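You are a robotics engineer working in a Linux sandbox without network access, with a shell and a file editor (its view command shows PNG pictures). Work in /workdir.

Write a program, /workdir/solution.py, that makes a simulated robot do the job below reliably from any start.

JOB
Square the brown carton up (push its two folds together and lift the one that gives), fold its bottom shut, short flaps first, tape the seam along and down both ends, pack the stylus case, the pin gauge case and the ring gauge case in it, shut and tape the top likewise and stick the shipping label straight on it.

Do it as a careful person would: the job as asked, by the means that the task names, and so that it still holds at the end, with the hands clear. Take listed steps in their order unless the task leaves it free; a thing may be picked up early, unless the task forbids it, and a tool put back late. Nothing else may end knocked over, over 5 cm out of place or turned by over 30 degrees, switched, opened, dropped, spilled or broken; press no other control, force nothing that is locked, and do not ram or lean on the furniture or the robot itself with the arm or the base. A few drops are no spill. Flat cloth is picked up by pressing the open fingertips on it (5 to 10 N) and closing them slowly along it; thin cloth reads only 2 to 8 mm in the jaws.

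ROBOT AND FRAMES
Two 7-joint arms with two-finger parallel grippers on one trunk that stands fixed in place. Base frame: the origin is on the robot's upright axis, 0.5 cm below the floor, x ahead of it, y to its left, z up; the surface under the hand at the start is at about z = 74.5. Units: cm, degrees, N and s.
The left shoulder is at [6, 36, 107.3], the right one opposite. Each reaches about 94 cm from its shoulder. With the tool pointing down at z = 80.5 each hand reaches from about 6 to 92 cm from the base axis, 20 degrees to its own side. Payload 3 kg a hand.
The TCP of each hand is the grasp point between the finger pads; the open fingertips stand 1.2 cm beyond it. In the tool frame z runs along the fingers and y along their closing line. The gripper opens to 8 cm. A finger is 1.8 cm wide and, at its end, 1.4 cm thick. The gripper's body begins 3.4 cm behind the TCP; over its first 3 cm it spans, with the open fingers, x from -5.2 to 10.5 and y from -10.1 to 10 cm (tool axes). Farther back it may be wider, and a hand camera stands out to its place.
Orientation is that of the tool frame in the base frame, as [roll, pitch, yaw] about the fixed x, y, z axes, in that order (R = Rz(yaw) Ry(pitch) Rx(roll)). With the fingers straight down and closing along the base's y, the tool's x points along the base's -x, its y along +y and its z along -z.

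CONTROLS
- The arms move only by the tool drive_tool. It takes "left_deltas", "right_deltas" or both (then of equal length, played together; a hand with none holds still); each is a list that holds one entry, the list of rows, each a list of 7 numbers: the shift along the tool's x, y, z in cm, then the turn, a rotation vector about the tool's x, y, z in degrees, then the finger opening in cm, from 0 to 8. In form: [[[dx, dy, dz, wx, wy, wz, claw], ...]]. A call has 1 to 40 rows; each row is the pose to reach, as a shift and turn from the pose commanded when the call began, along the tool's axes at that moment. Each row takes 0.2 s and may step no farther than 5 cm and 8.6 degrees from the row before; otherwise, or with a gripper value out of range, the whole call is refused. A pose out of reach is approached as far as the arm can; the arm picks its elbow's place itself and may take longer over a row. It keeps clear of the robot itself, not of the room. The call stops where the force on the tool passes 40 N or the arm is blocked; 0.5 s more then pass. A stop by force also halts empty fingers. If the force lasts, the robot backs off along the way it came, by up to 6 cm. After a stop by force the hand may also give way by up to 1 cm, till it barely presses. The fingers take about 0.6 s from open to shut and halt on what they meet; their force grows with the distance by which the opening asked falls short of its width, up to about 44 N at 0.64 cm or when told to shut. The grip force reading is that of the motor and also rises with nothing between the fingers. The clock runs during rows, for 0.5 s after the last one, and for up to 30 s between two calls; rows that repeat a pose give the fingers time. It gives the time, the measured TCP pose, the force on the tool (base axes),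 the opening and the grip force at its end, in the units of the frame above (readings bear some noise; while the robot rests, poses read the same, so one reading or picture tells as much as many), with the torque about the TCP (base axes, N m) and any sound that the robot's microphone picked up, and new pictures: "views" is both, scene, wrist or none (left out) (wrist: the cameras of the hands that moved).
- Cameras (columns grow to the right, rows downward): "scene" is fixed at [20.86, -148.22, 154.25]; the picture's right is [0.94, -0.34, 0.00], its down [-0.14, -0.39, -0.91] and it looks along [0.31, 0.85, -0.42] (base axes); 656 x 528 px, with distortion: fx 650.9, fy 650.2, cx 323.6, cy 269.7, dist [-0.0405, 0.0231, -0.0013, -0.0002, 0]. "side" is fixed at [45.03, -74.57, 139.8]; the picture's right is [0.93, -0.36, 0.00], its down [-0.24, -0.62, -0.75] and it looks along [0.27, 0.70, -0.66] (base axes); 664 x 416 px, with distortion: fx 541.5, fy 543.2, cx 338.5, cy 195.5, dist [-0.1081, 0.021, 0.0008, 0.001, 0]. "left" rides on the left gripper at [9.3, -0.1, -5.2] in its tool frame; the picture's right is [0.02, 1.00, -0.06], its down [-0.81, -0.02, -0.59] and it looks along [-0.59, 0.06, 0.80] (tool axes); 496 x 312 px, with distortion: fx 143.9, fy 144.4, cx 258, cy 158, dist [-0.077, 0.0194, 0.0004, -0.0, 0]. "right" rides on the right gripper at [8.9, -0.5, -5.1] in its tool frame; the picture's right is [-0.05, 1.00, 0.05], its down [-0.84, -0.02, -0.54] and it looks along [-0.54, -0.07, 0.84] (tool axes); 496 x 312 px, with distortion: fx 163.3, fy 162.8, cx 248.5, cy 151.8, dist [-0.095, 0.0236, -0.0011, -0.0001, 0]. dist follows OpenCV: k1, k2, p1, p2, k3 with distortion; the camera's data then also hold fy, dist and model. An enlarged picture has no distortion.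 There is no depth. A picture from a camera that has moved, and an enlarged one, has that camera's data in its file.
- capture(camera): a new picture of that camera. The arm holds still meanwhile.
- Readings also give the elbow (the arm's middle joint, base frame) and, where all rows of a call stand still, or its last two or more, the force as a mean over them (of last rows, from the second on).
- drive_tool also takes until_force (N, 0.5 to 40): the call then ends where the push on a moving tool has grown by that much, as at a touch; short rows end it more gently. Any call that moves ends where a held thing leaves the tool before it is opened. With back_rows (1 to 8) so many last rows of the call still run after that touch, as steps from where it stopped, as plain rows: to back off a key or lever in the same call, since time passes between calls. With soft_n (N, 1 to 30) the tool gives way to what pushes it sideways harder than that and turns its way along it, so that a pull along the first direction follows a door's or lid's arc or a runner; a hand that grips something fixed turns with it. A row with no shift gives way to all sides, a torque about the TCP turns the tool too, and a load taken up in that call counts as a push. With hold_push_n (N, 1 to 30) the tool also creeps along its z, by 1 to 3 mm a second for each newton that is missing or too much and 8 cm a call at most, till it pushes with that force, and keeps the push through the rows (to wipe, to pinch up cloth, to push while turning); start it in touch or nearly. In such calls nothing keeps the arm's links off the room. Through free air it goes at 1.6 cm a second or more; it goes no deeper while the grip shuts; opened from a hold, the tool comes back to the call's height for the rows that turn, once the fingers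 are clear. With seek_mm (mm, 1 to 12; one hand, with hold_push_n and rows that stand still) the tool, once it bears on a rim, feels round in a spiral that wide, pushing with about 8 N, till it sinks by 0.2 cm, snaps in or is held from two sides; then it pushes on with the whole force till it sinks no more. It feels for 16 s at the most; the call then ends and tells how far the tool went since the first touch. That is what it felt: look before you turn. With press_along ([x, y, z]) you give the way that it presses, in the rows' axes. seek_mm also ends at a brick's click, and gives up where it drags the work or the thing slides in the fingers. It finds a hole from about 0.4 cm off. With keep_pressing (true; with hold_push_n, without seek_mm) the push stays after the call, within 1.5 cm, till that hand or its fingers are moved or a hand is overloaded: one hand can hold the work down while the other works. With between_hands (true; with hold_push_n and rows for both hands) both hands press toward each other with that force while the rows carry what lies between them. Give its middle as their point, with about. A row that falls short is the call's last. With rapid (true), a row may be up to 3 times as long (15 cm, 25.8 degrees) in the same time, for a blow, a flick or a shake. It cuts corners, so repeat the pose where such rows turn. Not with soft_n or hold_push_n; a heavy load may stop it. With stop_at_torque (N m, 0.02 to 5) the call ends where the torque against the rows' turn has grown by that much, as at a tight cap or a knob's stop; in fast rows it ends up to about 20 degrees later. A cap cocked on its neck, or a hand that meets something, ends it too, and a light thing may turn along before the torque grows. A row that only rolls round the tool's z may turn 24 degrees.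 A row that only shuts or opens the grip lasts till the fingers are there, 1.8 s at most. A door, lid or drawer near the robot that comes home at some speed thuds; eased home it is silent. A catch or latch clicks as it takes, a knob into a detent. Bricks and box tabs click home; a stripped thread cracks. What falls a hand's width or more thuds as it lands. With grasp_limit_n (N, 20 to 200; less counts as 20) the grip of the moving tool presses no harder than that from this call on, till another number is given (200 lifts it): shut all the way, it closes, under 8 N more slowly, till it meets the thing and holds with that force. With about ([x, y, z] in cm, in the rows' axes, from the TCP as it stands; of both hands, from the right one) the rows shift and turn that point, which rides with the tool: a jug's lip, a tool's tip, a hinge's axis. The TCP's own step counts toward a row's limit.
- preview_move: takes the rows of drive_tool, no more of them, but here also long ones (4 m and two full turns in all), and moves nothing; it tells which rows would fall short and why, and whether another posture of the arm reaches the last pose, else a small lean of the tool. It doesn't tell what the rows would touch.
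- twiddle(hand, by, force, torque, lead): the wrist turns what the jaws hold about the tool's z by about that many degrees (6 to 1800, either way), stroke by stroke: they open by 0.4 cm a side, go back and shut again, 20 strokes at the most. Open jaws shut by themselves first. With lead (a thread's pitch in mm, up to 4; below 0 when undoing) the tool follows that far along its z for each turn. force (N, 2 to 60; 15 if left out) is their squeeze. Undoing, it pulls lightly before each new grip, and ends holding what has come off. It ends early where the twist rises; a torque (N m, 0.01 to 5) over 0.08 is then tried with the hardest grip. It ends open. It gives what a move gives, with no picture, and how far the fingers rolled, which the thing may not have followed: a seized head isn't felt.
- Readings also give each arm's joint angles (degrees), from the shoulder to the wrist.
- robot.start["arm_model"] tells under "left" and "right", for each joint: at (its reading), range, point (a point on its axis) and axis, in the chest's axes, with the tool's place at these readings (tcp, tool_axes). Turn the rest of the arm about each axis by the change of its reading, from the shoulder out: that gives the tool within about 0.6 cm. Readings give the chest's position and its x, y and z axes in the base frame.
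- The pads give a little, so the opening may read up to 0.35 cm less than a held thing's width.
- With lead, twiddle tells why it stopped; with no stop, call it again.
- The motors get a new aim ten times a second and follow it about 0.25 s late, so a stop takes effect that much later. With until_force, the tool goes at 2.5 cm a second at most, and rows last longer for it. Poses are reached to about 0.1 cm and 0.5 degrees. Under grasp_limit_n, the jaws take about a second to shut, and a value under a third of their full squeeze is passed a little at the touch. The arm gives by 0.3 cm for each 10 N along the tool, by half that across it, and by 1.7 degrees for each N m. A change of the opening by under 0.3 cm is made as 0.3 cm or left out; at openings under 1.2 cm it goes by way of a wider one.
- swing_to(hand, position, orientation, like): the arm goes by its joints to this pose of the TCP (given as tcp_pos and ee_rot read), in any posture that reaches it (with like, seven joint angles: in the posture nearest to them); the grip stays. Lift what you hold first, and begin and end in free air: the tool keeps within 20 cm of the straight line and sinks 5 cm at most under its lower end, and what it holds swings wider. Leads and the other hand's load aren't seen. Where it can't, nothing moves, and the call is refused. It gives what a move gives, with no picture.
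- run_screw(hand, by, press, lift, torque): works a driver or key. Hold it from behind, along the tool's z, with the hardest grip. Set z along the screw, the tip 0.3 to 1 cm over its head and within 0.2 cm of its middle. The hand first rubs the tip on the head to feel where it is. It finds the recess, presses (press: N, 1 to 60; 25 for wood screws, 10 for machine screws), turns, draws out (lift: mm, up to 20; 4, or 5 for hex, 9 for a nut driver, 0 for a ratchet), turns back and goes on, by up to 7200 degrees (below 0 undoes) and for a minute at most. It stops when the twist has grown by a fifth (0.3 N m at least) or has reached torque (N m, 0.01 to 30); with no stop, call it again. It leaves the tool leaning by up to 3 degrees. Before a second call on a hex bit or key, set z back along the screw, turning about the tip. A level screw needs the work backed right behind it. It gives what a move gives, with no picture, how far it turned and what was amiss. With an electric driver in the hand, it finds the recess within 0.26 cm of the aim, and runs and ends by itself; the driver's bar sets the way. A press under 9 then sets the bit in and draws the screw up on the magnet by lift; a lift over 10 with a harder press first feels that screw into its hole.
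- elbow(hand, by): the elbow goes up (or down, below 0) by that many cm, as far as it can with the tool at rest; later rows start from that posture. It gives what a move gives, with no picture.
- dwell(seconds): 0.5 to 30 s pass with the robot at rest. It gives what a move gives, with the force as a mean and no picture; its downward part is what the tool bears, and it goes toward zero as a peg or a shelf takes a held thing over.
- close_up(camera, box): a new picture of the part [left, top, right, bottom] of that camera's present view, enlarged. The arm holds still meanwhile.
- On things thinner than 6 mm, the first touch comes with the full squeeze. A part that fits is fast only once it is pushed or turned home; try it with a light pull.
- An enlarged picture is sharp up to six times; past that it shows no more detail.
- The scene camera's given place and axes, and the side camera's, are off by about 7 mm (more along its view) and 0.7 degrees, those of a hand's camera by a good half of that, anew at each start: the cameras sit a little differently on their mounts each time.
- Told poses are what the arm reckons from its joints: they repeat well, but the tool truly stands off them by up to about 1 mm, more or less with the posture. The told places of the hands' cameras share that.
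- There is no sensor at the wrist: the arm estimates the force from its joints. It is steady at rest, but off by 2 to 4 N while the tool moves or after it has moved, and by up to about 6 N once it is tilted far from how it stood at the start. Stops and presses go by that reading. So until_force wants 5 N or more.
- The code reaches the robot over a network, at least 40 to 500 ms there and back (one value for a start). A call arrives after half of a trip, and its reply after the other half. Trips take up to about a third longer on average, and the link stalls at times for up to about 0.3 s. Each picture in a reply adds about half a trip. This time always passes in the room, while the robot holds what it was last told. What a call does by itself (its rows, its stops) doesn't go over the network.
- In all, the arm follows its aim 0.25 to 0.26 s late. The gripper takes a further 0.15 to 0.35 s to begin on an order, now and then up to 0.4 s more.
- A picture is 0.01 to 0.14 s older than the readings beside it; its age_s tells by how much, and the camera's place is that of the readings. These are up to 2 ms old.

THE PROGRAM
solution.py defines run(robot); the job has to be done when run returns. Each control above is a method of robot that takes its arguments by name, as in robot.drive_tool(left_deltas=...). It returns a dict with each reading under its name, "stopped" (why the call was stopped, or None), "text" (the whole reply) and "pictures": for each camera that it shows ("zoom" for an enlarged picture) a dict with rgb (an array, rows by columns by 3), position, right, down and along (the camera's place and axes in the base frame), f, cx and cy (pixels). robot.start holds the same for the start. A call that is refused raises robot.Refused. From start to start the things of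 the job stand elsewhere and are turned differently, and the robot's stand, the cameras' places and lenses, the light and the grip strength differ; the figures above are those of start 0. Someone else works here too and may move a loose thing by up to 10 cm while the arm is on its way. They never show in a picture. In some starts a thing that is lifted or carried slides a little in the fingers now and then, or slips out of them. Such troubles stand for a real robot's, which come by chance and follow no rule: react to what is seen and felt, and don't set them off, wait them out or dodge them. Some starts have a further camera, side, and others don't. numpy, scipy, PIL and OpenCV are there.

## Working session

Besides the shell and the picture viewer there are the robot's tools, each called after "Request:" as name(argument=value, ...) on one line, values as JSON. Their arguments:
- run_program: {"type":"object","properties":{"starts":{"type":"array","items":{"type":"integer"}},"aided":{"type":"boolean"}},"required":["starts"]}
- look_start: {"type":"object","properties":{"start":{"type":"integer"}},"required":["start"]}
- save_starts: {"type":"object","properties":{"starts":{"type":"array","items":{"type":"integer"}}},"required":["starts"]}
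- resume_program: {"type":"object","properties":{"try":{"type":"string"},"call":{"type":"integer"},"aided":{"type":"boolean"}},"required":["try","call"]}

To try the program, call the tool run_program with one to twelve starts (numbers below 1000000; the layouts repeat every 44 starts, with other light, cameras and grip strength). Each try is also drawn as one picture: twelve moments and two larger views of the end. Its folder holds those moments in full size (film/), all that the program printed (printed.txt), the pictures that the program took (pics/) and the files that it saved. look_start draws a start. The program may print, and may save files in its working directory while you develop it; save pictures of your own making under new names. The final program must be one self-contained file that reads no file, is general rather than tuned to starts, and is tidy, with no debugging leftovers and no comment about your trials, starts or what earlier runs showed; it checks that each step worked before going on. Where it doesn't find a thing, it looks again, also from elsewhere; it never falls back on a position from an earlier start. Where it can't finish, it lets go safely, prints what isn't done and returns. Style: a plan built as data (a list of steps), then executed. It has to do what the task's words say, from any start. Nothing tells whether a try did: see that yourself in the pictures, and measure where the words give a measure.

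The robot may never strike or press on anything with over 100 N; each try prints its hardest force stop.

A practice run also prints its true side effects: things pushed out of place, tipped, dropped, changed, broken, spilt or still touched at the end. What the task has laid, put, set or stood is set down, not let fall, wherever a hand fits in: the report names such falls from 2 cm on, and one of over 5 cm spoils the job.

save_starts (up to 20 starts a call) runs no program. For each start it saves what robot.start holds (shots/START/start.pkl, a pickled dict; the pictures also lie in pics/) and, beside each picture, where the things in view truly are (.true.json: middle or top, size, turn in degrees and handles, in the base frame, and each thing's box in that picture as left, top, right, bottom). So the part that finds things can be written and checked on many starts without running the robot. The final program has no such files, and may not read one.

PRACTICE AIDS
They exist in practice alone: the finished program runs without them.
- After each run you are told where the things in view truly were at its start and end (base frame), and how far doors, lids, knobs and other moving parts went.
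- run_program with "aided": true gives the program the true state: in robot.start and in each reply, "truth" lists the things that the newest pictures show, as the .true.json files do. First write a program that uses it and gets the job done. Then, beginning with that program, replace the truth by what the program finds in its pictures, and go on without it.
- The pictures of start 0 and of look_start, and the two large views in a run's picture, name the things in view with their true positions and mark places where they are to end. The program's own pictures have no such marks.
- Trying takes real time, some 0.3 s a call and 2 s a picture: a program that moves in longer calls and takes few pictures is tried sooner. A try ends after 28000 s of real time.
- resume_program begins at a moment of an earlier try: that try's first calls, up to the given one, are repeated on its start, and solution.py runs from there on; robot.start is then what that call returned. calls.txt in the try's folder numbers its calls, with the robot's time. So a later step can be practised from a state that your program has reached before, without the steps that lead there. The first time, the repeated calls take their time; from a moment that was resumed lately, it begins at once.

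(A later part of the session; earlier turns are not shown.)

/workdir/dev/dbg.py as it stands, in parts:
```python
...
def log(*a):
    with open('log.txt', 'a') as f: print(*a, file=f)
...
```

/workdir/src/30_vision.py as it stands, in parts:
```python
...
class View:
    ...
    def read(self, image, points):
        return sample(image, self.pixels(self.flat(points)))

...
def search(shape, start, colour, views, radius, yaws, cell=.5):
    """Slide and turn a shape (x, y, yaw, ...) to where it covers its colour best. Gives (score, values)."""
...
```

```bash
cd /workdir && cat src/45_ways.py src/50_bench.py
```

```text
# ---------------------------------------------------------------- the hands' stations, in the carton's frame

def placed(frame, stations):
    """Stations (pose, opening) of a frame, in the base frame."""
    if isinstance(stations, dict):
        return {hand: placed(frame, way) for hand, way in stations.items()}
    if isinstance(stations, list):
        return [placed(frame, station) for station in stations]
    return frame @ stations[0], stations[1]


def moved(station, by):
    return shifted(station[0], by), station[1]


def touching(turn, point, push):
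    """The pose in which the fingertips' foremost edge pushes on a point."""
    edge = turn @ [.7 * np.sign(round(turn[:, 0] @ push, 6)), 0, 1]
    return pose(point - .2 * push - edge, turn)


def eyeing(target, yaw, slant, distance):
    """The pose whose camera looks at a target along a yaw, slanted out of the vertical."""
    turn = rot(Z, yaw) @ rot(Y, 34 - slant) @ down(0)
    return pose(target - distance * (heading(yaw) * sin(slant) - Z * cos(slant)) - turn @ [9, 0, -5], turn)


def stop_fold(size, squeeze, corner=0):
    """The left fingers as a stop for the lower fold. The carton only buckles open if they meet its very middle."""
    height, lean = (np.interp(corner, (12, 60, 76), run) for run in ((.5, .9, 2.2), (10, 20, 27)))
    turn = rot(Y, -lean) @ down(0)
    return pose([squeeze - (size.length + size.width) / 2, 0, height] - turn @ [-.75, 0, 1.05], turn), 4


def lift_fold(size, corner, offset):
    """The edge of the right hand's outer pad on the fold that gives."""
    lean, opening = np.interp(corner, (12, 56, 76), (10, 24, 11)), np.interp(corner, (12, 64), (8, 4))
    fold = np.array([(size.length - size.width) / 2 + size.width * cos(corner), 0, .4 + size.width * sin(corner)])
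    turn = axes(-X * sin(lean) - Z * cos(lean), -Y)
    return pose(fold + offset - turn @ [0, -opening / 2, FINGERTIP], turn), opening


def raise_tube(size, corner, tilt, lift):
    """The right hand on a short bottom flap of the carton while that is tipped upright."""
    across = heading(corner)
    pinch = pose((size.length / 2 + .2 / sin(corner)) * X + 2.7 * across + (size.tube - 1.1) * Z,
                 axes(-Z - across, -across))
    return shifted(tipped(size, corner, tilt) @ pinch, lift * Z)


def push_short(size, rim, hand, bend, off=0.):
    """One fingertip rolls on a short flap, the other stands round the sharp corner so that the carton can't turn away.

    The fingertip bears beside the flap's middle until the carton is square, and nearer to it from then on.
    At the top of the carton, which is square already, both fingertips bear on the flap."""
    inward, opening = -SIDE[hand] * X, size.width / 2 - 1.5 + np.clip(off - 1.2, 0, 1.5)
    along, push = inward * sin(bend) + Z * cos(bend), inward * cos(bend) - Z * sin(bend)
    turn = leaning(inward, 68)
    aside, yaw = (2.2, np.interp(bend, (17, 40), (10, -1))) if rim > size.height + 1 else (-opening / 2, 0)
    hinge = (rim - .4) * Z + SIDE[hand] * ([size.length / 2 + .2, aside, 0] + opening / 2 * heading(90 + yaw))
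    edge = hinge + 3.2 * along - (.4 + off + 1.4 * sin(max(22 - bend, 0))) * push
    return pose(edge - turn @ [-.7, 0, 1], rot(Z, yaw) @ turn), opening


def hold_down(span, flap, rest, last, side):
    """The way of a hand whose two fingertips follow the edges of two facing flaps down from their rest.

    Where the edges stand farther apart than the fingertips, one of them is brought in first."""
    def edge(y, bend):
        return y * (span / 2 + .2) * Y + rot(X, y * bend) @ [0, .2 * y, flap - .1] - .45 * Z

    def gap(first, second):
        return edge(side, first) - edge(-side, second)

    def astride(first, second):
        across = gap(first, second)
        return pose(edge(side, first) - across / 2, axes(side * np.cross(across, X), -X)) @ pose(-FINGERTIP * Z)
    ahead = next((bend for bend in np.arange(rest, 75) if np.linalg.norm(gap(bend, rest)) < 9.1), 75)
    poised = shifted(astride(ahead, rest), -edge(side, ahead))
    bends = [(max(bend, ahead), bend) for bend in rest + (last - rest) * np.linspace(0, 1, 32) ** 2]
    gaps = np.linalg.norm([gap(*pair) for pair in bends], axis=1)
    return ([(pose(edge(side, bend), rot(X, -6 * side)) @ poised, 8) for bend in np.linspace(rest - 2, ahead, 6)]
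            + [(astride(*pair), opening) for pair, opening in zip(bends, np.clip(8 + gaps - gaps[0], 1.5, 8))])


def hold_shorts(size, rim, rest=60):
    return placed(level(0, size.width / 2 - 4.2, rim - .4, -90), hold_down(size.length, size.flap, rest, 95, -1))


def hold_longs(size, rim, rest=40):
    return placed(pose([1.8 - size.length / 2, 0, rim]), hold_down(size.width, size.flap, rest, 90, 1))


def ride_long(size, rim, hand, bend, off=None):
    """A hand's fingers lying on a long flap's edge. They bear down on it, which keeps the carton from tipping."""
    inward = -SIDE[hand] * Y
    along, push = inward * sin(bend) + Z * cos(bend), inward * cos(bend) - Z * sin(bend)
    turn = leaning(inward, np.interp(bend, (10, 45, 70, 90), (86, 72, 62, 46)))
    off = -np.interp(bend, (12, 30, 50, 80), (.8, .5, .3, .2)) if off is None else off
    point = -(size.width / 2 + .2) * inward + (rim + off) * Z + size.flap * along - .2 * push
    return pose(point - turn @ [-.9, 0, .2], turn), 8


def roll_tape(grasp, x, z, tilt):
    """The right hand with the gun upright over the seam and the middle of its roller at x and z."""
    turn = rot(Y, tilt) @ np.column_stack([-Z, X, -Y])
    return pose([x, 0, z] - turn @ ROLLER, turn) @ grasp, 0


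def show_gun(size, grasp):
    """The gun upright beside the carton, clear of its flaps."""
    return moved(roll_tape(grasp, 0, size.tube + 3, 0), -12 * Y)


def tape_course(size, rim):
    """The roller's course as (x, z, tilt): up half the far wall, along the seam, down half the near wall and to the cut.

    It just clears each face; how far it has to be pressed on is felt."""
    end = size.length / 2 + .4
    far, above, near, low = end + 1.25, rim + 1.5, -end - 2.1, rim - size.height / 2 + .25
    return {'start': [(far + 2, rim + 4, 2), (far + 2, low, 2), (far, low, 2)],
            'up': [(far, rim - .2, 2)],
            'onto': [(far - .6, above, -3), (end - 2.2, above, -11)],
            'first': [(end - 3.5, above, -11)],
            'along': [(.9 - end, above, -11)],
            'round': [(-end - .3, above, -25), (near + .2, rim + .6, -58), (near, rim - .8, -65)],
            'down': [(near, low, -65)],
            'cut': [(near, low, tilt) for tilt in (-55, -45, -32)],
            'off': [(near - 3, low, -32), (near - 3, rim + 4, -32)]}


def steady(size, rim):
    """The left hand just over a long flap, leaning so far that the gun passes its camera."""
    return touching(leaning(-Y, 62), np.array([1, size.width / 2 - 1, rim + .3]), -Z), 7


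def hold_label(tilt):
    """The left hand on the label's free end, which is bent up; in the label's frame."""
    return pose(-1.9 * X, axes(X * cos(tilt) - Z * sin(tilt), Y)) @ pose(-3.4 * Z)


def peel_label(*shifts):
    return [shifted(hold_label(35), [along, 0, up]) for along, up in shifts]


def label_place(size):
    """The label lies along the seam, mostly on the right flap and so near the end that the hand can hang over it."""
    return pose([min(9.1 - size.length / 2, 0), 4.9 - size.width / 2, size.height + .15])


def lay_label():
    """The left hand lets the hanging label down on its far edge and sinks round that edge."""
    laid = hold_label(38)
    arc = [5.7 * X + np.interp(slope, (12, 35), (10.55, 10.95)) * (Z * sin(slope) - X * cos(slope)) for slope in (49, 40, 30, 20)]
    return [(pose(place, laid[:3, :3]), 0) for place in (arc[0] + 3 * Z, *arc, laid[:3, 3])]


def pin_label():
    """The right hand just over the label's edge, leaning so far that it passes under the left one."""
    return touching(leaning(heading(105), 65), np.array([2.5, -2.7, .3]), -Z), 0


def roll_over(size, hand, turn, roll, lift, off):
    """The hands astride two opposite corners, while the carton is turned and rolled about that diagonal.

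    Only the pads hold on the card, and on a corner they touch it however the fingers are tilted."""
    corner, inward = np.array([size.length / 2 + .4, size.width / 2 + .4, 0]), -SIDE[hand] * heading(45)
    tilt, height = (np.interp(roll, (0, 180), run) for run in ((35, -20), (size.flap + 1.8, size.height - 1.3)))
    fingers = axes(inward * cos(tilt) - Z * sin(tilt), -Z)
    hold = pose(SIDE[hand] * corner + (1.5 - off - .85 * abs(sin(tilt))) * inward - FINGERTIP * fingers[:, 2], fingers)
    return pose((height + lift) * Z, rot(Z, turn) @ rot(corner, roll)) @ hold, 3


def top_flap(size, hand, long):
    """The frame of the hinge of the short or long top flap that a hand works on; its x points outward."""
    outward = SIDE[hand] * (-Y if long else X)
    return pose((size[long] / 2 + .2) * outward + (size.height + .4 * long - .2) * Z, rot(Z, bearing(outward)))


def spread_flap(size, hand, long, flare, off=0.):
    """The fingertips inside a top flap, bending it outward."""
    push, _, along = rot(Y, flare).T
    point = (size.flap - 1.8) * along - (.2 + off) * push
    return top_flap(size, hand, long) @ touching(rot(Y, 20) @ down(180), point, push), 5


def gather_flap(size, hand, long, flare, off=0.):
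    """Nearly upright fingers on the edge of a spread flap. From beneath they would lift the carton instead."""
    lean, overlap = np.interp(flare, (-25, 10, 40, 75), (22, 8, 8, 22)), np.interp(flare, (30, 70), (1.5, 2.3))
    turn = rot(Y, lean) @ down(180)
    edge = size.flap * rot(Y, flare)[:, 2] - overlap * rot(Y, min(flare, lean))[:, 2] + (.2 + off) * X
    return top_flap(size, hand, long) @ pose(edge - turn @ [-.9, 0, FINGERTIP], turn), 5


def berths(size, name, grasp, values):
    """The two poses, facing either way, in which a hand brings a case nearest to its place on the carton's floor.

    The cases lie across the carton in a row. The gripper is too long to enter, but tilted it dips in with one end."""
    widths = {case: values[4] * CASES[case][1] for case in CASES}
    gap = min((size.length - sum(widths.values()) - 1) / 2, 3)
    length, width, _ = measures(name, values)
    end = size.length / 2 - gap - widths[name] / 2
    x = {STYLI: end, PINS: -end, RING: (widths[PINS] - widths[STYLI]) / 2}[name]
    points = np.r_[apply(grasp, hand_points(width + .7)), KINDS[name].shape(np.r_[0, 0, 0, 0, values[4:]])[0]]
    across = np.linspace(-1, 1, 5) * max((size.width - length) / 2 - 1.2, 0)
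    for yaw in (90, -90):
        frames = np.array([pose([x, y, 0], rot(X, hang) @ rot(Y, roll) @ rot(Z, yaw))
                           for y, hang, roll in product(across, range(-33, 34, 3), range(-21, 22, 3))])
        swept = spread(frames, points)
        out = abs(swept[..., :2]) - np.divide(size[:2], 2) + .2
        below = np.where(out > 0, size.height + np.array([0, .4]) + .1 * np.minimum(out, size.flap), FLOOR).max(-1)
        lifts = (below - swept[..., 2]).max(1)
        yield shifted(frames[lifts.argmin()], lifts.min() * Z) @ grasp


# What a stage of the work needs: the hands' stations, the points that loads sweep, those that have to be on the
# bench, the spots (x, y, yaw) to choose from, further points where no case may lie, and how little and how far an
# arm may be stretched.
Needs = namedtuple('Needs', 'stations swept footing spots room reach', defaults=[np.zeros((0, 3)), (27, 66)])


def spots_at(first_yaw, last_yaw):
    return block(range(40, 78, 2), range(-40, 21, 2), range(first_yaw, last_yaw + 1, 6))


def needs_to_open(size):
    half, stand = (size.length + size.width) / 2, pose([(cos(57) - 1) * size.width / 2, 0, 0])
    footing = block(np.linspace(-half, half, 18), np.linspace(-size.tube / 2, size.tube / 2, 13), (0,))
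    return Needs({LEFT: [stop_fold(size, -2), stop_fold(size, 0, 60), stop_fold(size, -3, 76)],
                  RIGHT: [lift_fold(size, 2, 2 * X), lift_fold(size, 64, X), lift_fold(size, 130, -Z)]
                  + [(stand @ raise_tube(size, 57, tilt, 0) @ pose(-3 * Z), 3) for tilt in (90, 45, 0)]},
                 np.r_[footing, block((-half - 4,), np.linspace(-12, 12, 13), (4,))], footing * .85, spots_at(-122, -50))


def footing_of(size, margin=0.):
    return block(np.linspace(-1, 1, 12), np.linspace(-1, 1, 9), (0,)) * [size.length / 2 + margin, size.width / 2 + margin, 0]


def needs_for_shorts(size, rim):
    stations = {hand: [push_short(size, rim, hand, 0, 4), push_short(size, rim, hand, 110)] for hand in HANDS}
    return Needs(stations, footing_of(size, 3), footing_of(size, 3), spots_at(60, 108))


def needs_to_seal(size, rim, grasp):
    course = [station for part in tape_course(size, rim).values() for station in (part[0], part[-1])]
    taping = [roll_tape(grasp, *station) for station in course]
    stations = {hand: [ride_long(size, rim, hand, bend) for bend in (0, 90)] for hand in HANDS}
    stations[LEFT] += [hold_shorts(size, rim)[-1], hold_longs(size, rim)[-1], steady(size, rim)]
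    stations[RIGHT] += taping
    for hand in HANDS if rim > size.height + 1 else ():
        stations[hand] += [roll_over(size, hand, *step) for step in ((0, 0, 0, 3.5), (40, 90, 10, 0), (30, 180, 0, 3.5))]
    gun = np.concatenate([apply(T @ inverse(grasp), np.concatenate(GUN_PARTS)) for T, _ in taping])
    spots = spots_at(-6, 18)
    x, y, yaw = spots.T
    arms_pass = (x >= 52) & (np.maximum(yaw - 22, -16) <= y) & (y <= np.minimum(yaw, 2))
    return Needs(stations, np.r_[footing_of(size, 3), gun], footing_of(size, 4), spots[arms_pass], reach=(21, 68))


def needs_to_pack(size):
    stations = {hand: [station for long in (0, 1) for station in (
        spread_flap(size, hand, long, 0), spread_flap(size, hand, long, 140), gather_flap(size, hand, long, 80, 2))]
        for hand in HANDS}
    stations[LEFT] += [(pose([x, 0, 18], down(90)), 0) for x in (-8, 8)]
    room = np.concatenate([drum(x, 0, size.width + 5, (0,)) for x in (-3, 3)] + [footing_of(size, 5)])
    return Needs(stations, footing_of(size, 5), footing_of(size, 2), spots_at(114, 150), room)


def needs_to_label(size, label):
    """Spots from which the carton doesn't block the way to the label on its feeder."""
    stations = placed(label_place(size), {LEFT: lay_label(), RIGHT: [pin_label(), moved(pin_label(), [2, -12, 3])]})
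    hand = lowest(sweep((label @ T, 3) for T in peel_label((-4, -1.3), (0, -1.3))))
    spots = spots_at(-18, 18)
    gaps = [np.max(abs(apply(inverse(level(x, y, label[2, 3] - FEEDER_TOP, yaw)), hand)) - np.multiply(size, [.5, .5, 1]), 1).min()
            for x, y, yaw in spots]
    return Needs(stations, footing_of(size, 1), footing_of(size, 2), spots[(np.array(gaps) > 3.5) & (spots[:, 0] >= 48)])


# ---------------------------------------------------------------- room on the bench

def cells(points):
    return tuple(np.clip(np.int32(points[..., k] - AREA[0, 0, k] + .5), 0, AREA.shape[k] - 1) for k in (0, 1))


def lowest(points):
    """The lowest of the points over each patch of ground."""
    points = points[np.argsort(points[:, 2])]
    return points[np.unique(np.floor(points[:, :2] / 1.5), axis=0, return_index=True)[1]]


def sweep(stations):
    return np.concatenate([apply(T, hand_points(opening)) for T, opening in stations])


def strain(hand, tools, shortest, longest):
    """By how much the worst of some poses is too near to the shoulder or too far from it."""
    lengths = stretch(hand, tools)
    return np.maximum(np.maximum(shortest - lengths, lengths - longest), 0).max(-1)


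class Bench:
    """What stands where on the bench, and where there is room to work."""

    def __init__(self, z, edge, leaflet, clutter, things):
        self.z, self.edge, self.clutter, self.things = z, edge, clutter, things
        frame, half = leaflet
        self.leaflet = [apply(frame, block((0, 4), (-half, half), (k - 1.5, k))) for k in np.arange(1.5, 29, 1.5)]
        self.clutter &= self.heights(self.bulk(things), 6) <= z

    def bulk(self, names):
        return [body for name in names for body in KINDS[name].bulk(self.things[name])]

    def fixtures(self):
        return self.leaflet + self.bulk(name for name in self.things if name not in CASES)

    def cases(self):
        return [name for name in CASES if name in self.things]

    def heights(self, bodies, margin):
        """How high the bodies reach within a margin of each cm of the area."""
        tops = np.zeros(AREA.shape[:2], np.float32)
        for body in sorted(bodies, key=lambda body: body[:, 2].max()):
            hull = cv2.convexHull(np.int32((body - AREA[0, 0])[:, 1::-1] * 16))
            cv2.fillConvexPoly(tops, hull, float(body[:, 2].max()), shift=4)
        return cv2.dilate(tops, cv2.getStructuringElement(cv2.MORPH_ELLIPSE, (2 * margin + 1,) * 2))

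    def crowding(self, bodies, points, margins=(1, 2, 4)):
        """For each set of points, the share of the margins round the bodies that it enters."""
        at = cells(points)
        return np.mean([(self.heights(bodies, m)[at] + m / 2 > points[..., 2]).any(-1) for m in margins], 0)

    def overhang(self, points):
        return np.maximum(self.edge[1] - points @ self.edge[0], 0).max(-1)

    def trouble(self, points, room):
        """What it costs to sweep each set of points: fixtures must stay clear, cases in the room have to be set aside."""
        return (40 * self.crowding(self.fixtures(), points) ** 3
                + sum(4 * self.crowding(self.bulk([name]), room, (2, 2, 2, 4)) for name in self.cases()))

    def in_the_way(self, points):
        return [name for name in self.cases() if self.crowding(self.bulk([name]), points, (2,))]

    def spot(self, needs, present, symmetry):
        """The best (x, y, yaw) for a stage of the work, and the points that the stage sweeps there."""
        spots = needs.spots.copy()
        frames = np.array([level(x, y, self.z, yaw) for x, y, yaw in spots])
        costs = (((spots[:, 2] - spots[:, 2].mean()) / 25) ** 2 + ((spots[:, 1] + 10) / 20) ** 2
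                 + 4 * self.overhang(spread(frames, needs.footing)))
        spots[:, 2] = present[2] + wrap(spots[:, 2] - present[2], symmetry)
        effort = np.linalg.norm((spots - present) / [1, 1, 5], axis=1)
        spots[effort < 1.6] = present
        costs += .08 * effort + (effort >= 1.6)
        for hand, stations in needs.stations.items():
            costs += strain(hand, frames[:, None] @ np.array([T for T, _ in stations]), *needs.reach) ** 2 / 2
        points = lowest(np.r_[needs.swept, sweep(needs.stations[LEFT] + needs.stations[RIGHT])])
        few, room = np.argsort(costs)[:1500], np.r_[points, needs.room]
        costs = costs[few] + self.trouble(spread(frames[few], points), spread(frames[few], room))
        x, y, yaw = best = spots[few[costs.argmin()]]
        self.cost = costs.min()  # dev
        return best, apply(level(x, y, self.z, yaw), room)

    def route(self, start, goal, footing):
        """Frames that slide a footing from one (x, y, yaw) to another, if need be turning it on a third spot."""
        def steps(*stops):
            return np.concatenate([np.linspace(a, b, 9)[1:] for a, b in zip(stops, stops[1:])])
        routes = [steps(*np.linspace(start, goal, 4))]
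        for via in (start + goal)[:2] / 2 + block(range(-15, 16, 3), range(-18, 19, 3), (0,))[:, :2]:
            routes.append(steps(start, np.r_[via, start[2]], np.r_[via, goal[2]], goal))
        routes = np.array(routes)
        frames = np.array([[level(x, y, self.z, yaw) for x, y, yaw in route] for route in routes])
        points = spread(frames[:, 1:], footing).reshape(len(routes), -1, 3)
        costs = (.1 * np.linalg.norm(np.diff(routes[..., :2], axis=1), axis=2).sum(1) + self.trouble(points, points)
                 + 40 * (self.heights(self.fixtures(), 0)[cells(points)] > self.z).sum(1) ** .5
                 + 4 * self.overhang(frames[..., :3, 3] - 9 * self.edge[0]))
        return list(frames[costs.argmin()]), points[costs.argmin()]

    def free_places(self, swept, bodies):
        """Places for a case on bare bench or mat, clear of swept points and bodies, each with its room."""
        taken = self.clutter | (self.heights(self.fixtures() + bodies, 2) > 0) | (AREA @ self.edge[0] < self.edge[1])
        low = np.zeros_like(taken)
        low[cells(swept[swept[:, 2] < self.z + 7])] = True
        room, distance = ndimage.distance_transform_edt(~taken), ndimage.distance_transform_edt(~low)
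        free = ((room >= 7) & (distance >= 10))[::2, ::2]
        return AREA[::2, ::2][free] + self.z * Z, (np.minimum(room, 10) + np.minimum(distance, 24) / 3)[::2, ::2][free]
```

```bash
cd /workdir && cat build.py xp.sh lg.sh sm.sh sq.sh dev/sub.py; wc dev/*.py; ls; ls tries 2>/dev/null | tail -3; df -h . | tail -1
```

```text
#!/usr/bin/env python3
"""build.py final | [from=RUN:STEP] [last=N] [go] [keep]"""
import sys, glob, base64, pickle, py_compile
src = ''.join(open(f).read() for f in sorted(glob.glob('/workdir/src/*.py')))
opt = dict((a.split('=') + [1])[:2] for a in sys.argv[1:])
if 'final' in opt:
    src = src.replace("    def report(self, *_):\n        pass\n\n", "")
    src = ''.join(l for l in src.splitlines(True) if 'self.report(' not in l and '# dev' not in l)
else:
    state, first = '', 0
    if 'from' in opt:
        r, first = opt['from'].split(':'); d = min(glob.glob(f'/workdir/runs/{r}*'), key=len); raw = open(f'{d}/state_{first}.pkl', 'rb').read()
        state = base64.b64encode(raw).decode(); print('resume', d, 'call', pickle.loads(raw)[-1])
    src += f"\nSTATE={state!r}\nFIRST={first};LAST={opt.get('last', 99)};STOP={'go' not in opt};KEEP={'keep' in opt}\n" + open('/workdir/dev/dbg.py').read() + open('/workdir/dev/dbg2.py').read()
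open('/workdir/solution.py', 'w').write(src); py_compile.compile('/workdir/solution.py', doraise=True)
#!/bin/bash
# xp.sh [build args] <<E : dev build with an appended experiment that may redefine run / PLAN
/workdir/build.py "$@"; cat >> /workdir/solution.py; python3 -m py_compile /workdir/solution.py
#!/bin/bash
# lg.sh [run-prefix] [tail n] : log of a run + montage of its last fits/peeks in /tmp/m.png
D=$(ls -d /workdir/runs/${1}* | sort -V | tail -1); echo $D; tail -${2:-200} $D/log.txt | cut -c1-260; cat $D/printed.txt
#!/bin/bash
# sm.sh RUN [n] : per start the last step and the n lines before each failure
for D in $(ls -d /workdir/runs/$1* | sort -V); do echo "### $(basename $D): $(grep '^==' $D/log.txt | tail -1)"; grep -B${2:-3} '^!!' $D/log.txt | cut -c1-${3:-230}; done
#!/bin/bash
# squeeze log lines
sed -E 's/ el=\[[^]]*\]//g; s/ t=[0-9.]*//; s/ [lr]w=[0-9]*//g; s/ +/ /g; s/\(the readings.*//; s/; the commanded.*//' | cut -c1-${1:-200}
def sub(f,a,b):
    import glob
    f=glob.glob(f'/workdir/src/{f}*')[0] if isinstance(f,int) else f
    s=open(f).read(); assert s.count(a)==1,(f,a,s.count(a)); open(f,'w').write(s.replace(a,b))
   24   100  1616 dev/bmap.py
   26   194  1379 dev/c1.py
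   17    83  1031 dev/cal.py
   43   311  2465 dev/dbg.py
   63   479  4145 dev/dbg2.py
   21   139   846 dev/e1.py
   28   261  1604 dev/e2.py
   42   449  2674 dev/e3.py
   21   220  1227 dev/e4.py
   12    36   678 dev/f1.py
   13    68   979 dev/f2.py
   17    87  1330 dev/f3.py
   19    49  1091 dev/g1.py
   41    92  1984 dev/kin.py
   14   119   668 dev/l1.py
   14   115   740 dev/l2.py
    7    22   251 dev/lay.py
  120  1014  6891 dev/lib0.py
   41   108  2229 dev/off.py
   32    99  1805 dev/pk.py
   14    60   714 dev/prev.py
   12    69   629 dev/prev2.py
   20   115  1025 dev/s1.py
   23   198  1231 dev/s2.py
   26   246  1651 dev/s3.py
   28   264  1689 dev/s4.py
   14    92   726 dev/s5.py
    4    13   196 dev/sub.py
   22   205  1265 dev/t1.py
   21   166  1149 dev/t2.py
   21   169  1158 dev/t3.py
   27   217  1546 dev/t4.py
   13   144  1051 dev/t5.py
   38   103  1766 dev/u.py
   18   130  1118 dev/v1.py
  916  6236 52547 total
__pycache__
build.py
dev
ex.sh
last.sh
lg.sh
mont.py
pics
runs
see.sh
shots
sm.sh
solution.py
sq.sh
src
start0
xp.sh
/dev/vda        252G  4.4G   77G   6% /
```

```bash
cd /workdir && cat dev/dbg.py dev/dbg2.py dev/off.py; ls runs | tail -12; cp -r src /tmp/src_117
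```

```text
# ================= development layer
import pickle, base64, traceback, time
np.set_printoptions(precision=2, suppress=True, linewidth=200)
def log(*a):
    with open('log.txt', 'a') as f: print(*a, file=f)
DBG = {'n': 0, 'truth': {}, 'fresh': {}, 'views': []}
_call, _drive, _look = Rig.call, Rig.drive, Rig.look
def call(self, control, **kw):
    DBG['n'] += 1
    r = _call(self, control, **kw)
    if r.get('truth'):
        DBG['fresh'] = {t['name']: t for t in r['truth']}; DBG['truth'].update(DBG['fresh'])
    if control == 'swing_to': log(f"#{DBG['n']} t={r['t']} swing", kw['hand'], np.array(r[kw['hand'] + '_joint angles']).round())
    return r
def drive(self, paths, options):
    try: return _drive(self, paths, options)
    finally:
        r = self.reading; msg = f"#{DBG['n']} t={r['t']}"
        for h, p in paths.items():
            e = apart(p[-1][0], self.tool(h))
            msg += f" {h[0]}:{self.tool(h)[:3,3].round(1)} e={e[0]:.2f} F={self.force(h).round()} g={self.opening(h):.1f}"
            q = np.array(r[h + '_joint angles'])
            if min((q - [-166, -99, -166, 6, -165, -33, -209]).min(), ([166, 99, 166, 174, 165, 179, 119] - q).min()) < 6: msg += f" q={q.round()}"
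            if r[h + '_elbow'][1] * SIDE[h] < 16: msg += f" el={np.round(r[h + '_elbow'])}"
        skip = ('stops so far', 't:', 'left_', 'right_', 'chest', 'truth')
        extra = ' | '.join(l for l in r['text'].split('\n') if l and not l.startswith(skip) and 'joints allow' not in l)
        log(' '.join(msg.replace('. ', ' ').replace('.]', ']').split()), angles(), 'TOUCH' if 'as was asked' in extra else extra[:220])
def angles():
    return ' '.join(f"{''.join(w[0] for w in n[13:].split()[:2])}={t['now']:.0f}" for n, t in sorted(DBG['fresh'].items()) if 'now' in t and n.startswith('brown') and abs(t['now']) > 1.6 and n[13:] not in ('back wall',) and not (abs(t['now'] - 90) < 1.2 and ('wall' in n or 'bottom' in n))) + place()
def place():
    t = DBG['fresh'].get('brown carton inside')
    if not t: return ''
    now = np.r_[t.get('centre', t.get('top')), t['yaw']]
    if abs(now - DBG.get('place', 0)).max() < .25: return ''
    DBG['place'] = now
    return ' @' + ','.join(f'{v:g}' for v in now)
def look(self, hand, at=None):
    v = _look(self, hand, at); v.n = DBG['n']
    DBG['views'].append((DBG['n'], hand, v.picture, v.tool, self.opening(hand), dict(DBG['fresh'])))
    return v
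Rig.call, Rig.drive, Rig.look = call, drive, look
from PIL import Image
def report(self, what, score, values, shape, views):
    t = DBG['fresh'].get(what) or DBG['fresh'].get('red ' + what) or (what == 'carton' and self.state == 'standing' and DBG['fresh'].get('brown carton inside'))
    log(f'   {what} {score:.2f}', ' '.join(f'{v:.2f}' for v in values), *(['| true', t.get('centre', t.get('top')), t['yaw']] if t else []), angles() if what == 'carton' else '')
    if views: pickle.dump((what, self.state, self.size and tuple(self.size), self.rim, self.carton, values, [(v.picture, v.tool, v.clear > .5, {k: x for k, x in v.eye.items() if k != 'last'}) for v in views], dict(DBG['truth'])), open(f'rep_{views[-1].n:03d}_{what.split()[0]}.pkl', 'wb'))
    for v in views:
        im = v.picture['rgb'].copy(); bodies = shape(values); c = np.concatenate(bodies)
        a, b, s, n = outline(bodies, v)
        for p in v.pixels(v.flat(c[a] + s * (c[b] - c[a]))):
            if abs(p).max() < 5000: cv2.circle(im, tuple(int(round(x)) for x in p), 1, (0, 255, 0), -1)
        Image.fromarray(im).save(f"fit_{v.n:03d}_{what.split()[0]}.jpg")
Worker.report = report
def dump(packer, k):
    rig = packer.rig; state = dict(packer.__dict__); del state['rig']
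    eyes = {h: {a: b for a, b in e.items() if a != 'last'} for h, e in rig.eyes.items()}
    if state['bench']: state['bench'] = state['bench'].__dict__
    state['held'] = {h: tuple(l) for h, l in state['held'].items()}
    if state['size']: state['size'] = tuple(state['size'])
    pickle.dump((state, rig.aim, rig.claw, eyes, DBG['n']), open(f'state_{k}.pkl', 'wb'))
_init = Packer.__init__
def init(self, robot):
    _init(self, robot)
    if STATE:
        state, self.rig.aim, self.rig.claw, self.rig.eyes, DBG['n'] = pickle.loads(base64.b64decode(STATE))
        self.__dict__.update(state)
        for h in HANDS:
            if apart(self.rig.aim[h], self.rig.tool(h))[0] > 1.2: self.rig.aim[h], self.rig.claw[h] = self.rig.tool(h), round(self.rig.opening(h), 1)
        if 'homes' in state:
            six = lambda v: np.r_[v, 0][:6]
            self.gun_home = six(self.homes[GUN]) if GUN in self.homes else None; self.held = {h: (*l, six(self.homes[l[0]])) for h, l in self.held.items()}; del self.homes
            if self.bench: self.bench['things'] = {n: six(v) for n, v in self.bench['things'].items()}
        self.held = {h: Load(*l) for h, l in self.held.items()}
        if self.size: self.size = Size(*self.size)
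        if self.bench: b = Bench.__new__(Bench); b.__dict__ = self.bench; self.bench = b
Packer.__init__ = init
def peek(rig, p, r, cam='scene'):
    pic = DBG.get(cam) or DBG.setdefault(cam, rig.call('capture', camera=cam)['pictures'][cam])
    d = np.asarray(p) - pic['position']; z = d @ pic['along']; c = np.array([d @ pic['right'], d @ pic['down']]) / z * pic['f'] + [pic['cx'], pic['cy']]
    size = np.array(pic['rgb'].shape[1::-1]); half = size * min(pic['f'] * r / z / size[1], .5); c = np.clip(c, half, size - half)
    rig.call('close_up', camera=cam, box=[int(x) for x in np.r_[c - half, c + half]])
def wrapped(k, step):
    def action(packer, *a):
        if DBG.get('step') != k: dump(packer, k)
        DBG['step'] = k
        log(f"== {k} {step.what} (call {DBG['n']})")
        try: return step.action(packer, *a)
        except Exception as e:
            log('!!', repr(e)[:300] if isinstance(e, Failed) else traceback.format_exc()[-900:], [f'{f.name}:{f.lineno}' for f in traceback.extract_tb(e.__traceback__)][1:5])
            if packer.carton is not None: peek(packer.rig, packer.carton[[0, 1, 3]] + 10 * Z, 28)
            if STOP: raise KeyboardInterrupt
            raise
    return step._replace(action=action)
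PLAN = [wrapped(k, s) for k, s in enumerate(PLAN)][FIRST:LAST]
_run = run
def run(robot):
    packers = []
    def keep(self, robot): init(self, robot); packers.append(self)
    Packer.__init__ = keep
    try:
        _run(robot); dump(packers[0], DBG.get('step', 98) + 1); log(f"== end (call {DBG['n']})")
    except KeyboardInterrupt: pass
    except Exception: log('!! crash', traceback.format_exc()[-600:])
    if KEEP: pickle.dump(DBG, open('data.pkl', 'wb'))
import sys,glob,json,pickle,time
sys.path.insert(0,'/workdir/dev')
from PIL import Image
import u
for f in sorted(glob.glob('/workdir/src/*.py')): exec(compile(open(f).read(),f,'exec'))
np.set_printoptions(precision=2,suppress=True,linewidth=200)
def start_view(i,h):
    s=pickle.load(open(f'/workdir/shots/{i}/start.pkl','rb'))
    T=pose(s[h+'_tcp_pos'],Rotation.from_euler('xyz',s[h+'_ee_rot'],degrees=True).as_matrix())
    v=View(s['pictures'][h],T,8,{'mount':np.zeros(6)})
    v.balance(block(range(40,85),range(-70,20),(74,)))
    return v
def draw(v,bodies,im=None,col=(0,255,0),k=1):
    im=cv2.resize(np.uint8(v.picture['rgb']*(.6+.4*v.clear[...,None])),None,fx=k,fy=k,interpolation=cv2.INTER_CUBIC) if im is None else im
    if bodies:
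        a,b,s,n=outline(bodies,v);c=np.concatenate(bodies)
        for p in v.pixels(v.flat(c[a]+s*(c[b]-c[a]))):
            if abs(p).max()<5000: cv2.circle(im,tuple(int(x) for x in (p+.5)*k),1,col,-1)
    return im
def crop(v,im,P,k,size=160):
    p=(v.pixels(v.flat(P))+.5)*k;c=(p.min(0)+p.max(0))/2;r=np.ptp(p,axis=0).max()*.7
    s=size/2/r
    return cv2.warpAffine(im,np.array([[s,0,size/2-s*c[0]],[0,s,size/2-s*c[1]]]),(size,size))
def sheet(ims,cols,f='/tmp/m.png'):
    h=max(i.shape[0] for i in ims);w=max(i.shape[1] for i in ims)
    out=np.zeros((h*((len(ims)-1)//cols+1),w*cols,3),np.uint8)
    for n,i in enumerate(ims):
        if i.ndim==2: i=np.dstack([i]*3)
        out[n//cols*h:n//cols*h+i.shape[0],n%cols*w:n%cols*w+i.shape[1]]=i
    Image.fromarray(out).save(f)
def rep(f):
    what,state,size,rim,prior,values,vs,truth=pickle.load(open(f,'rb')); views=[]
    for pic,tool,clear,eye in vs:
        v=View(pic,tool,0,eye); v.clear=np.float32(clear); views.append(v)
    return dict(what=what,state=state,size=size and Size(*size),rim=rim,prior=prior,values=values,views=views,truth=truth)
def state(run,k):
    d=min(glob.glob(f'/workdir/runs/{run}*'),key=len); st=pickle.load(open(f'{d}/state_{k}.pkl','rb'))[0]
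    p=Packer.__new__(Packer); p.__dict__.update(st); p.size=Size(*p.size)
    b=Bench.__new__(Bench); b.__dict__=p.bench; p.bench=b
    b.things={n:np.r_[v,0][:6] for n,v in b.things.items()}; p.__dict__.setdefault('gun_home',None)
    return p
115_start26
116_start26
117_start1
117_start10
117_start11
117_start12
117_start3
117_start4
117_start5
117_start6
117_start8
117_start9
```

```bash
cd /workdir; diff -r src /tmp/src_117 && echo same; for d in runs/117_start*; do echo -n "$(basename $d): "; awk '/^== 2 /{on=1} on && /^   (stylus case|pin gauge case|ring gauge case|tape gun) [0-9]/{n=$1; for(i=1;i<=NF;i++) if($i ~ /^-?[0-9]/){s=$i;break}; if(prev==NR-1){printf "%s:%s+%s ", substr(n,1,2), ps, s}; prev=NR; ps=s} END{print ""}' $d/log.txt; done; grep -n -B12 -A3 '^!!' runs/117_start4/log.txt | head -40 | ./sq.sh 170
```

```text
same
117_start1: pi:0.83+1.00 ta:0.73+0.78 ta:0.77+0.78 st:0.73+0.89 pi:0.85+1.00 ri:0.84+1.00 ta:0.77+0.77 
117_start10: pi:0.75+1.00 ri:0.67+0.99 st:0.64+0.92 st:0.64+0.89 st:0.64+0.90 st:0.61+1.00 ta:0.75+0.69 st:0.51+0.89 pi:0.83+1.00 ri:0.72+1.00 ri:0.71+1.00 ri:0.74+1.00 ta:0.81+0.68 
117_start11: st:0.57+0.89 pi:0.75+1.00 ri:0.78+1.00 ta:0.80+0.77 st:0.52+1.00 pi:0.83+1.00 ri:0.84+1.00 ta:0.78+0.77 ta:0.78+0.77 
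117_start12: st:0.59+0.61 st:0.61+0.76 ri:0.69+1.00 pi:0.86+1.00 ta:0.81+0.79 st:0.55+0.72 pi:0.81+1.00 ri:0.76+1.00 ta:0.78+0.77 
117_start3: pi:0.65+1.00 pi:0.66+1.00 ri:0.77+1.00 ta:0.82+0.85 
117_start4: pi:0.76+1.00 st:0.56+0.61 st:0.61+0.86 st:0.64+0.87 st:0.62+0.88 st:0.63+0.87 st:0.63+0.88 ta:0.75+0.82 st:0.63+0.87 st:0.63+0.87 st:0.61+0.89 st:0.63+0.87 
117_start5: st:0.55+1.00 pi:0.84+1.00 pi:0.84+1.00 ri:0.81+0.99 ta:0.78+0.77 st:0.55+1.00 pi:0.81+1.00 ri:0.86+1.00 ta:0.79+0.81 
117_start6: st:0.53+1.00 pi:0.86+1.00 ri:0.83+1.00 ta:0.80+0.85 st:0.59+0.77 st:0.51+0.78 pi:0.82+1.00 ri:0.72+1.00 ta:0.78+0.81 
117_start8: pi:0.77+1.00 ri:0.68+1.00 st:0.53+1.00 ta:0.78+0.88 ta:0.79+0.87 ta:0.81+0.86 st:0.53+1.00 pi:0.82+1.00 ri:0.78+1.00 ta:0.81+0.88 
117_start9: ri:0.86+1.00 pi:0.70+1.00 st:0.64+1.00 ta:0.76+0.79 st:0.58+1.00 pi:0.80+1.00 ri:0.84+1.00 ta:0.76+0.80 ta:0.52+0.64 ta:0.65+0.77 ta:0.84+0.92 ta:0.81+0.87 
37-#44 l:[46.2 39.9 81.2] e=0.11 F=[-1 -0 -1] g=7.5 
38-#45 l:[64.3 14.8 86.5] e=0.19 F=[1 3 0] g=8.0 
39-#46 l:[65.4 13.5 83.3] e=0.13 F=[1 3 0] g=8.0 
40- stylus case 0.56 71.65 25.78 187.46 73.05 1.05 1.00 
41- stylus case 0.61 71.65 25.84 187.02 73.05 1.06 1.00 
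42-#49 l:[71.6 25.9 88.7] e=0.05 F=[-2 -1 -1] g=8.0 
43- stylus case 0.61 73.65 24.23 7.18 73.05 0.99 1.00 
44- stylus case 0.86 73.56 24.21 6.90 73.05 0.96 1.00 
45-#52 l:[73.5 24.1 88.3] e=0.12 F=[-1 0 -2] g=8.0 
46- stylus case 0.64 72.85 24.89 6.50 73.05 1.04 1.00 
47- stylus case 0.87 73.06 24.96 6.50 73.05 1.07 1.00 
48-#55 l:[73.2 24.9 81.7] e=2.42 F=[-3 4 2] g=0.0 stopped in row 4 (left hand): the force on the tool passed its limit at 121 N 
49:!! Jolt('stopped in row 4 (left hand): the force on the tool passed its limit at 121 N 
50-#58 l:[73.1 24.8 81.8] e=0.11 F=[1 0 2] g=3.0 r:[ 42.2 -35 113.1] e=0.14 F=[ 1 -2 -1] g=3.0 
51-#59 l:[73.1 24.8 86.7] e=0.12 F=[-0 -0 -0] g=3.0 r:[ 41.6 -35.5 118 ] e=0.13 F=[ 1 -1 -1] g=3.0 
52-#60 l:[ 42 21.2 113 ] e=0.21 F=[ 0 -1 -1] g=0.0 r:[ 42.2 -35 113.1] e=0.11 F=[ 1 -2 -0] g=0.0 
53- carton 0.85 60.06 -6.97 158.11 73.05 34.08 23.41 14.04 
54-== 2 clear room for the work (call 62)
55-#63 l:[73 24.9 88.6] e=0.10 F=[-2 0 -1] g=8.0 
56- stylus case 0.62 73.08 24.63 6.96 73.05 1.04 1.00 
57- stylus case 0.88 73.09 24.64 6.81 73.05 1.03 1.00 
58-#66 l:[73 24.4 81.7] e=2.05 F=[-0 0 0] g=0.0 stopped in row 4 (left hand): the force on the tool passed its limit at 126 N 
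59:!! Jolt('stopped in row 4 (left hand): the force on the tool passed its limit at 126 N 
60-#68 l:[73 24.4 81.8] e=0.05 F=[-0 -0 0] g=0.9 r:[ 42.2 -35 113.1] e=0.13 F=[-0 -2 0] g=3.0 stopped in row 1 (left hand): the force on the tool passed its limit at 40 N
61-== 2 clear room for the work (call 68)
62-#69 l:[73.1 24.7 88.6] e=0.07 F=[-2 -0 -1] g=8.0 
63- stylus case 0.63 73.10 24.73 6.92 73.05 1.05 1.00 
64- stylus case 0.87 73.14 24.76 6.78 73.05 1.05 1.00 
65-#72 l:[73.2 24.6 81.7] e=2.20 F=[ 0 -2 1] g=0.0 stopped in row 4 (left hand): the force on the tool passed its limit at 106 N 
66:!! Jolt('stopped in row 4 (left hand): the force on the tool passed its limit at 106 N 
67-#74 l:[73.2 24.8 81.8] e=0.21 F=[-1 -2 2] g=3.0 r:[ 42.2 -35 113.1] e=0.01 F=[-1 -1 1] g=3.0 
68-#75 l:[73.2 24.8 86.7] e=0.14 F=[-0 -0 -2] g=3.0 r:[ 41.5 -35.4 117.9] e=0.05 F=[ 0 -2 -2] g=3.0 
69-#76 l:[ 42.2 21.2 113.2] e=0.25 F=[-1 0 -1] g=0.0 r:[ 42 -34.9 113 ] e=0.04 F=[-1 -1 1] g=0.0 
70- carton 0.85 60.02 -6.96 158.22 73.05 34.08 23.41 14.04 
71-== 2 clear room for the work (call 78)
72-#79 l:[73.1 24.9 88.5] e=0.16 F=[ 0 0 -0] g=8.0 
73- stylus case 0.63 73.05 24.65 6.92 73.05 1.04 1.00 
74- stylus case 0.88 73.03 24.67 6.80 73.05 1.03 1.00 
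75-#82 l:[73 24.6 81.8] e=2.19 F=[-1 -2 1] g=4.3 stopped in row 4 (left hand): the force on the tool passed its limit at 98 N 
76:!! Jolt('stopped in row 4 (left hand): the force on the tool passed its limit at 98 N 
```

```bash
cd /workdir && for s in 1 11; do echo "## $s"; awk '/^== (7|17) /{on=1;buf=""} /^== (8|18) /{on=0} on{buf=buf "\n" $0} /^!!/{if(on){print buf; exit}}' runs/117_start$s/log.txt | grep -E ' r:|!!' | tail -24 | ./sq.sh 130 | sed -E 's/ g=[0-9.]+//; s/ e=[0-9.]+//; s/ (bs|bl|ts|tl|bf|bb|tf|tb|br|tr|lw|rw|fw|sw)=[-0-9]+//g'; done
```

```text
## 1
#134 r:[ 73 -30 76.6] F=[-0 0 2] 
#135 r:[ 72.8 -30.1 82.4] F=[ 1 -1 -3] 
#136 r:[ 64.8 -30.2 90.5] F=[ 2 -2 -4] 
#137 r:[ 66.6 -16.6 117.9] F=[ 0 2 -1] 
#147 r:[ 75.5 -2.3 103.5] F=[ 0 1 -3] 
#148 r:[ 75 -2.4 103.5] F=[-0 1 -1] 
#149 r:[ 74.8 -2.5 103.5] F=[ 2 2 -1] 
#150 r:[ 74.4 -2.6 103.5] F=[ 4 4 -2] heard: rip
#151 r:[ 74 -2.6 107.5] F=[ 4 2 -4] 
#152 r:[ 68.2 -4 109.8] F=[ 0 -0 -1] 
#153 r:[ 68.1 -4 109.7] F=[-2 -0 2] heard: snap, rip
#154 r:[ 68.2 -4 109.7] F=[-1 -1 9] 
#155 r:[ 67 -4.3 109.7] F=[-0 0 8] heard: rip
#161 r:[ 51.5 -8 109.6] F=[1 2 6] heard: rip, rip, rip, rip
#162 r:[ 34.9 -11.8 102 ] F=[-1 2 -4] q=[-26 -27 37 168 102 91 -26] 
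#163 r:[ 33.9 -12 100 ] F=[ 1 -0 -0] q=[-26 -24 38 170 103 91 -35] 
#164 r:[ 34.2 -12 100 ] F=[-2 -2 0] q=[-26 -23 38 170 103 90 -35] 
#165 r:[ 34.5 -11.9 100 ] F=[-5 1 0] q=[-26 -22 38 169 103 90 -34] 
#166 r:[ 34.7 -11.8 100 ] F=[-6 -1 -0] q=[-26 -21 38 168 103 89 -34] 
#167 r:[ 35 -11.8 96.6] F=[-8 1 -2] 
#168 r:[ 43.2 -9.8 102.9] F=[-4 -1 -2] heard: snap
#169 r:[ 39.1 -10.7 111.2] F=[-1 0 -2] 
#170 r:[ 66.7 -16.7 117.7] F=[-0 0 -2] 
!! Failed('the tape has not run from end to end') ['tape_seam:1803']
## 11
#353 r:[ 66.5 -46.7 76.6] F=[ 1 -0 1] 
#354 r:[ 66.5 -46.7 76.6] F=[2 0 1] 
#355 r:[ 66.5 -46.7 76.6] F=[1 0 1] 
#356 r:[ 66.4 -46.9 82.5] F=[ 1 -0 -3] 
#357 r:[ 58.3 -47 90.5] F=[ 1 -1 -3] 
#358 r:[ 64.2 -21.1 119.2] F=[ 0 -0 -3] 
#368 r:[73 -7 97] F=[ 1 0 -2] 
#369 r:[72.6 -7.1 97 ] F=[ 1 0 -2] heard: rip
#370 r:[ 72.3 -7.1 101.2] F=[ 4 0 -5] 
#371 r:[ 65.6 -8.5 103.3] F=[-0 -1 -4] 
#372 r:[ 65.6 -8.5 103.2] F=[-1 -1 -3] 
#373 r:[ 65.5 -8.5 103.2] F=[-1 -2 3] heard: snap, rip
#374 r:[ 65.6 -8.5 103.2] F=[-2 -2 8] 
#375 r:[ 64.5 -8.8 103.2] F=[ 2 1 13] heard: rip
#381 r:[ 50.3 -11.6 103.2] F=[ 2 0 14] heard: rip, rip, rip, rip
#382 r:[ 33.5 -14.8 95.4] F=[-0 -2 -4] 
#383 r:[ 32.5 -15 93.5] F=[ 0 -0 -3] 
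#384 r:[ 32.9 -14.9 93.5] F=[-1 -1 -4] 
#385 r:[ 33.2 -14.8 93.5] F=[-2 -1 -4] heard: rip
#386 r:[ 33.3 -14.8 89.8] F=[-5 -0 -2] heard: rip, snap, rip, snap, rip
#387 r:[ 41.5 -13.3 96.1] F=[-6 -2 -4] heard: snap, rip, snap
#388 r:[ 37.8 -14 104.5] F=[-1 -1 -3] 
#389 r:[ 64.3 -21.1 118.4] F=[-0 -0 -4] 
!! Failed('the tape has not run from end to end') ['tape_seam:1803']
```

```bash
cd /workdir && python3 - <<'E'
import re,glob
for d in sorted(glob.glob('runs/117_start*')):
    L=open(d+'/log.txt').read().split('\n')
    for i,l in enumerate(L):
        if l.startswith('   grasp'):
            out=[]
            for m in L[i+1:i+45]:
                if m.startswith(('==','!!')): break
                g=re.search(r' r:\[ *([-\d.]+) +([-\d.]+) +([-\d.]+) *\] e=\S+ F=\[ *(\S+) +(\S+) +([^\]]+)\]',m)
                if g: out.append(f"{int(g[4])}/{int(g[6])}"+''.join(w[0].upper() for w in re.findall('rip|snap',m.split('heard')[-1] if 'heard' in m else '')))
            print(d[14:],' '.join(out))
E
```

```text
1 0/-3 0/-1 2/-1 4/-2R 4/-4 0/-1 -2/2SR -1/9 0/8R 1/6RRRR -1/-4 1/0 -2/0 -5/0 -6/0 -8/-2 -4/-2S -1/-2 0/-2
1 0/-1 0/-1 1/-2 5/-2R 1/-4R 0/-3 0/0 1/8R 2/7R 0/3RRRR -1/0 -4/0 -4/0 -4/-1 -6/0R -4/-3R -5/1S -1/-4 -1/-2
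1 -1/-2 -1/-4 2/0 3/-2 2/-5RSR 2/-1SRR -3/-3 -1/0 -2/7R 0/6R -1/9RRRR -3/-3 -3/-1 -4/-2 -6/-2R -6/-1RSR -5/-3S -1/-2 -2/-2
10 -1/-1 0/-1 2/-1R 4/-2R -1/1R -1/0 -1/3R -1/9 -1/11 -1/13 0/16RRRR -2/-1 -1/-1 0/-1 -3/-2R -8/1R -6/-2S -1/-1 -2/0
10 -1/0 -2/-1 0/0 3/-1R 5/-2R -2/-1R -3/-1 -3/3R -3/8 -1/13 0/20RRRR -2/-2R -2/-1 -2/-1 -3/-1 -5/-1 -8/-1 -10/0RSR -13/4S -2/-1 -2/0
11 1/-2 3/-3 6/-3 5/-4 6/-4 7/-4RR 1/4RR 1/9 0/13 0/17 3/15 2/16RRRR 0/-4 2/-2 1/-3 0/-3 -4/-3R -6/-3R -6/-2S 1/-4 0/-4
11 1/-2 1/-2R 4/-5 0/-4 -1/-3 -1/3SR -2/8 2/13R 2/14RRRR 0/-4 0/-3 -1/-4 -2/-4R -5/-2RSRSR -6/-4SRS -1/-3 0/-4
11 1/-3 2/-4 5/-3R 5/-4SRR 0/5R 0/9 0/13 -1/17 3/15R 3/19RRR 2/-4RR 0/-5 0/-4 -3/-3 -7/-3 -8/-3RSR -7/0S 1/-4 0/-4
12 -1/-1 2/-2 4/-3R 5/-2R 1/-2 1/-2 1/2 1/9R 4/10R 1/10RRRR 0/-2 0/-2 -1/-2 -1/-3 -5/-2R -7/0R -6/-1S -1/-3 0/-2
12 1/-2 1/-3 4/-3 6/-2R 5/-2R 2/-3R 1/-3 0/-3 1/0 1/6 0/11 1/10R 1/16RRRR 0/-2 2/-2 1/-3 0/-2 -3/-3R -6/0R -7/-1S 1/-5 -1/-2
3 0/-2 0/-4 3/-3 4/-3R 4/-6R -2/-5 -1/-4 0/1R 0/6 2/7R 0/7RRRR 0/-4 -2/-2 -1/-2 0/-2 -4/-2R -5/-3R -6/-3S 0/-4 2/-5
4 1/-6 1/-6 5/-5 6/-5 6/-8RR 2/-2R 1/2 0/7 1/11 3/10R 3/14RRRR 1/-5 2/-4 1/-6 -2/-6R -5/-4R -4/-4S 0/-7 1/-6
5 1/-1 3/-2 6/-2R 5/-2R 0/0R 1/0 1/6 1/10 2/9R 4/10RRRR 1/0 1/-1 0/0 -2/-1 -4/0R -4/0R -7/3S 0/-1 0/-1
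5 0/-1 2/-1 4/-1R 6/-2R 1/-1 0/0 0/4R 1/8 2/8R 1/8RRRR 1/-1 0/0 0/0 0/0 -4/1R -6/0R -5/2SRSRSRSR 1/-1 0/-1
6 -2/-2 0/-2 3/-2R 2/-2R -3/-1 -3/-2 -3/-2 -2/-2 -3/-1 -3/4R -2/7 -3/12 0/10R 1/28RRR -3/-3 -2/-4 -3/-4 -3/-4 -3/-4 -3/-4 -3/-4 -7/-4R -7/-2R -7/-1S -2/-3 -2/-1
6 -3/-2 0/-2R 2/-2R -3/-3 -4/-3 -4/-3 -3/4R -3/10 0/9 -1/13RRRR -3/-2 -2/-2 -2/-3 -2/-3 -4/-3 -8/-3R -10/-2R -10/-2SRSRS -3/-3 -2/-3
8 -2/-7 4/-6R 3/-7 1/-8R 1/-4R 1/0 -1/5 -1/5
8 1/-6 1/-6 5/-6R 4/-6R 0/-7 -1/-6 -1/-2R -1/4 -1/4
8 0/-6 2/-7 5/-6 6/-5 5/-6RR 1/-2R 1/2 1/6 0/12 3/11 2/24RRRR 0/-4 2/-5 -3/-5 -2/-6 -3/-6 -5/-5R -9/-4R -7/-4S -1/-6 0/-5
8 0/-6 2/-7 6/-6R 3/-5SRR 2/2RR 3/8 2/13 2/13 5/18RRR 1/-4RR 2/-5 -2/-5 0/-6 -3/-5R -6/-5RSR -9/-2RS 0/-5 2/-7
9 1/-2 2/-2 4/-1R 4/-3R 0/-3 1/-2 0/1 0/6R 0/7 3/8RRRR 1/-1 1/-1 1/-2 1/-2 0/-2 -3/-3R -5/-2R -5/2S 1/-2 2/-2
```

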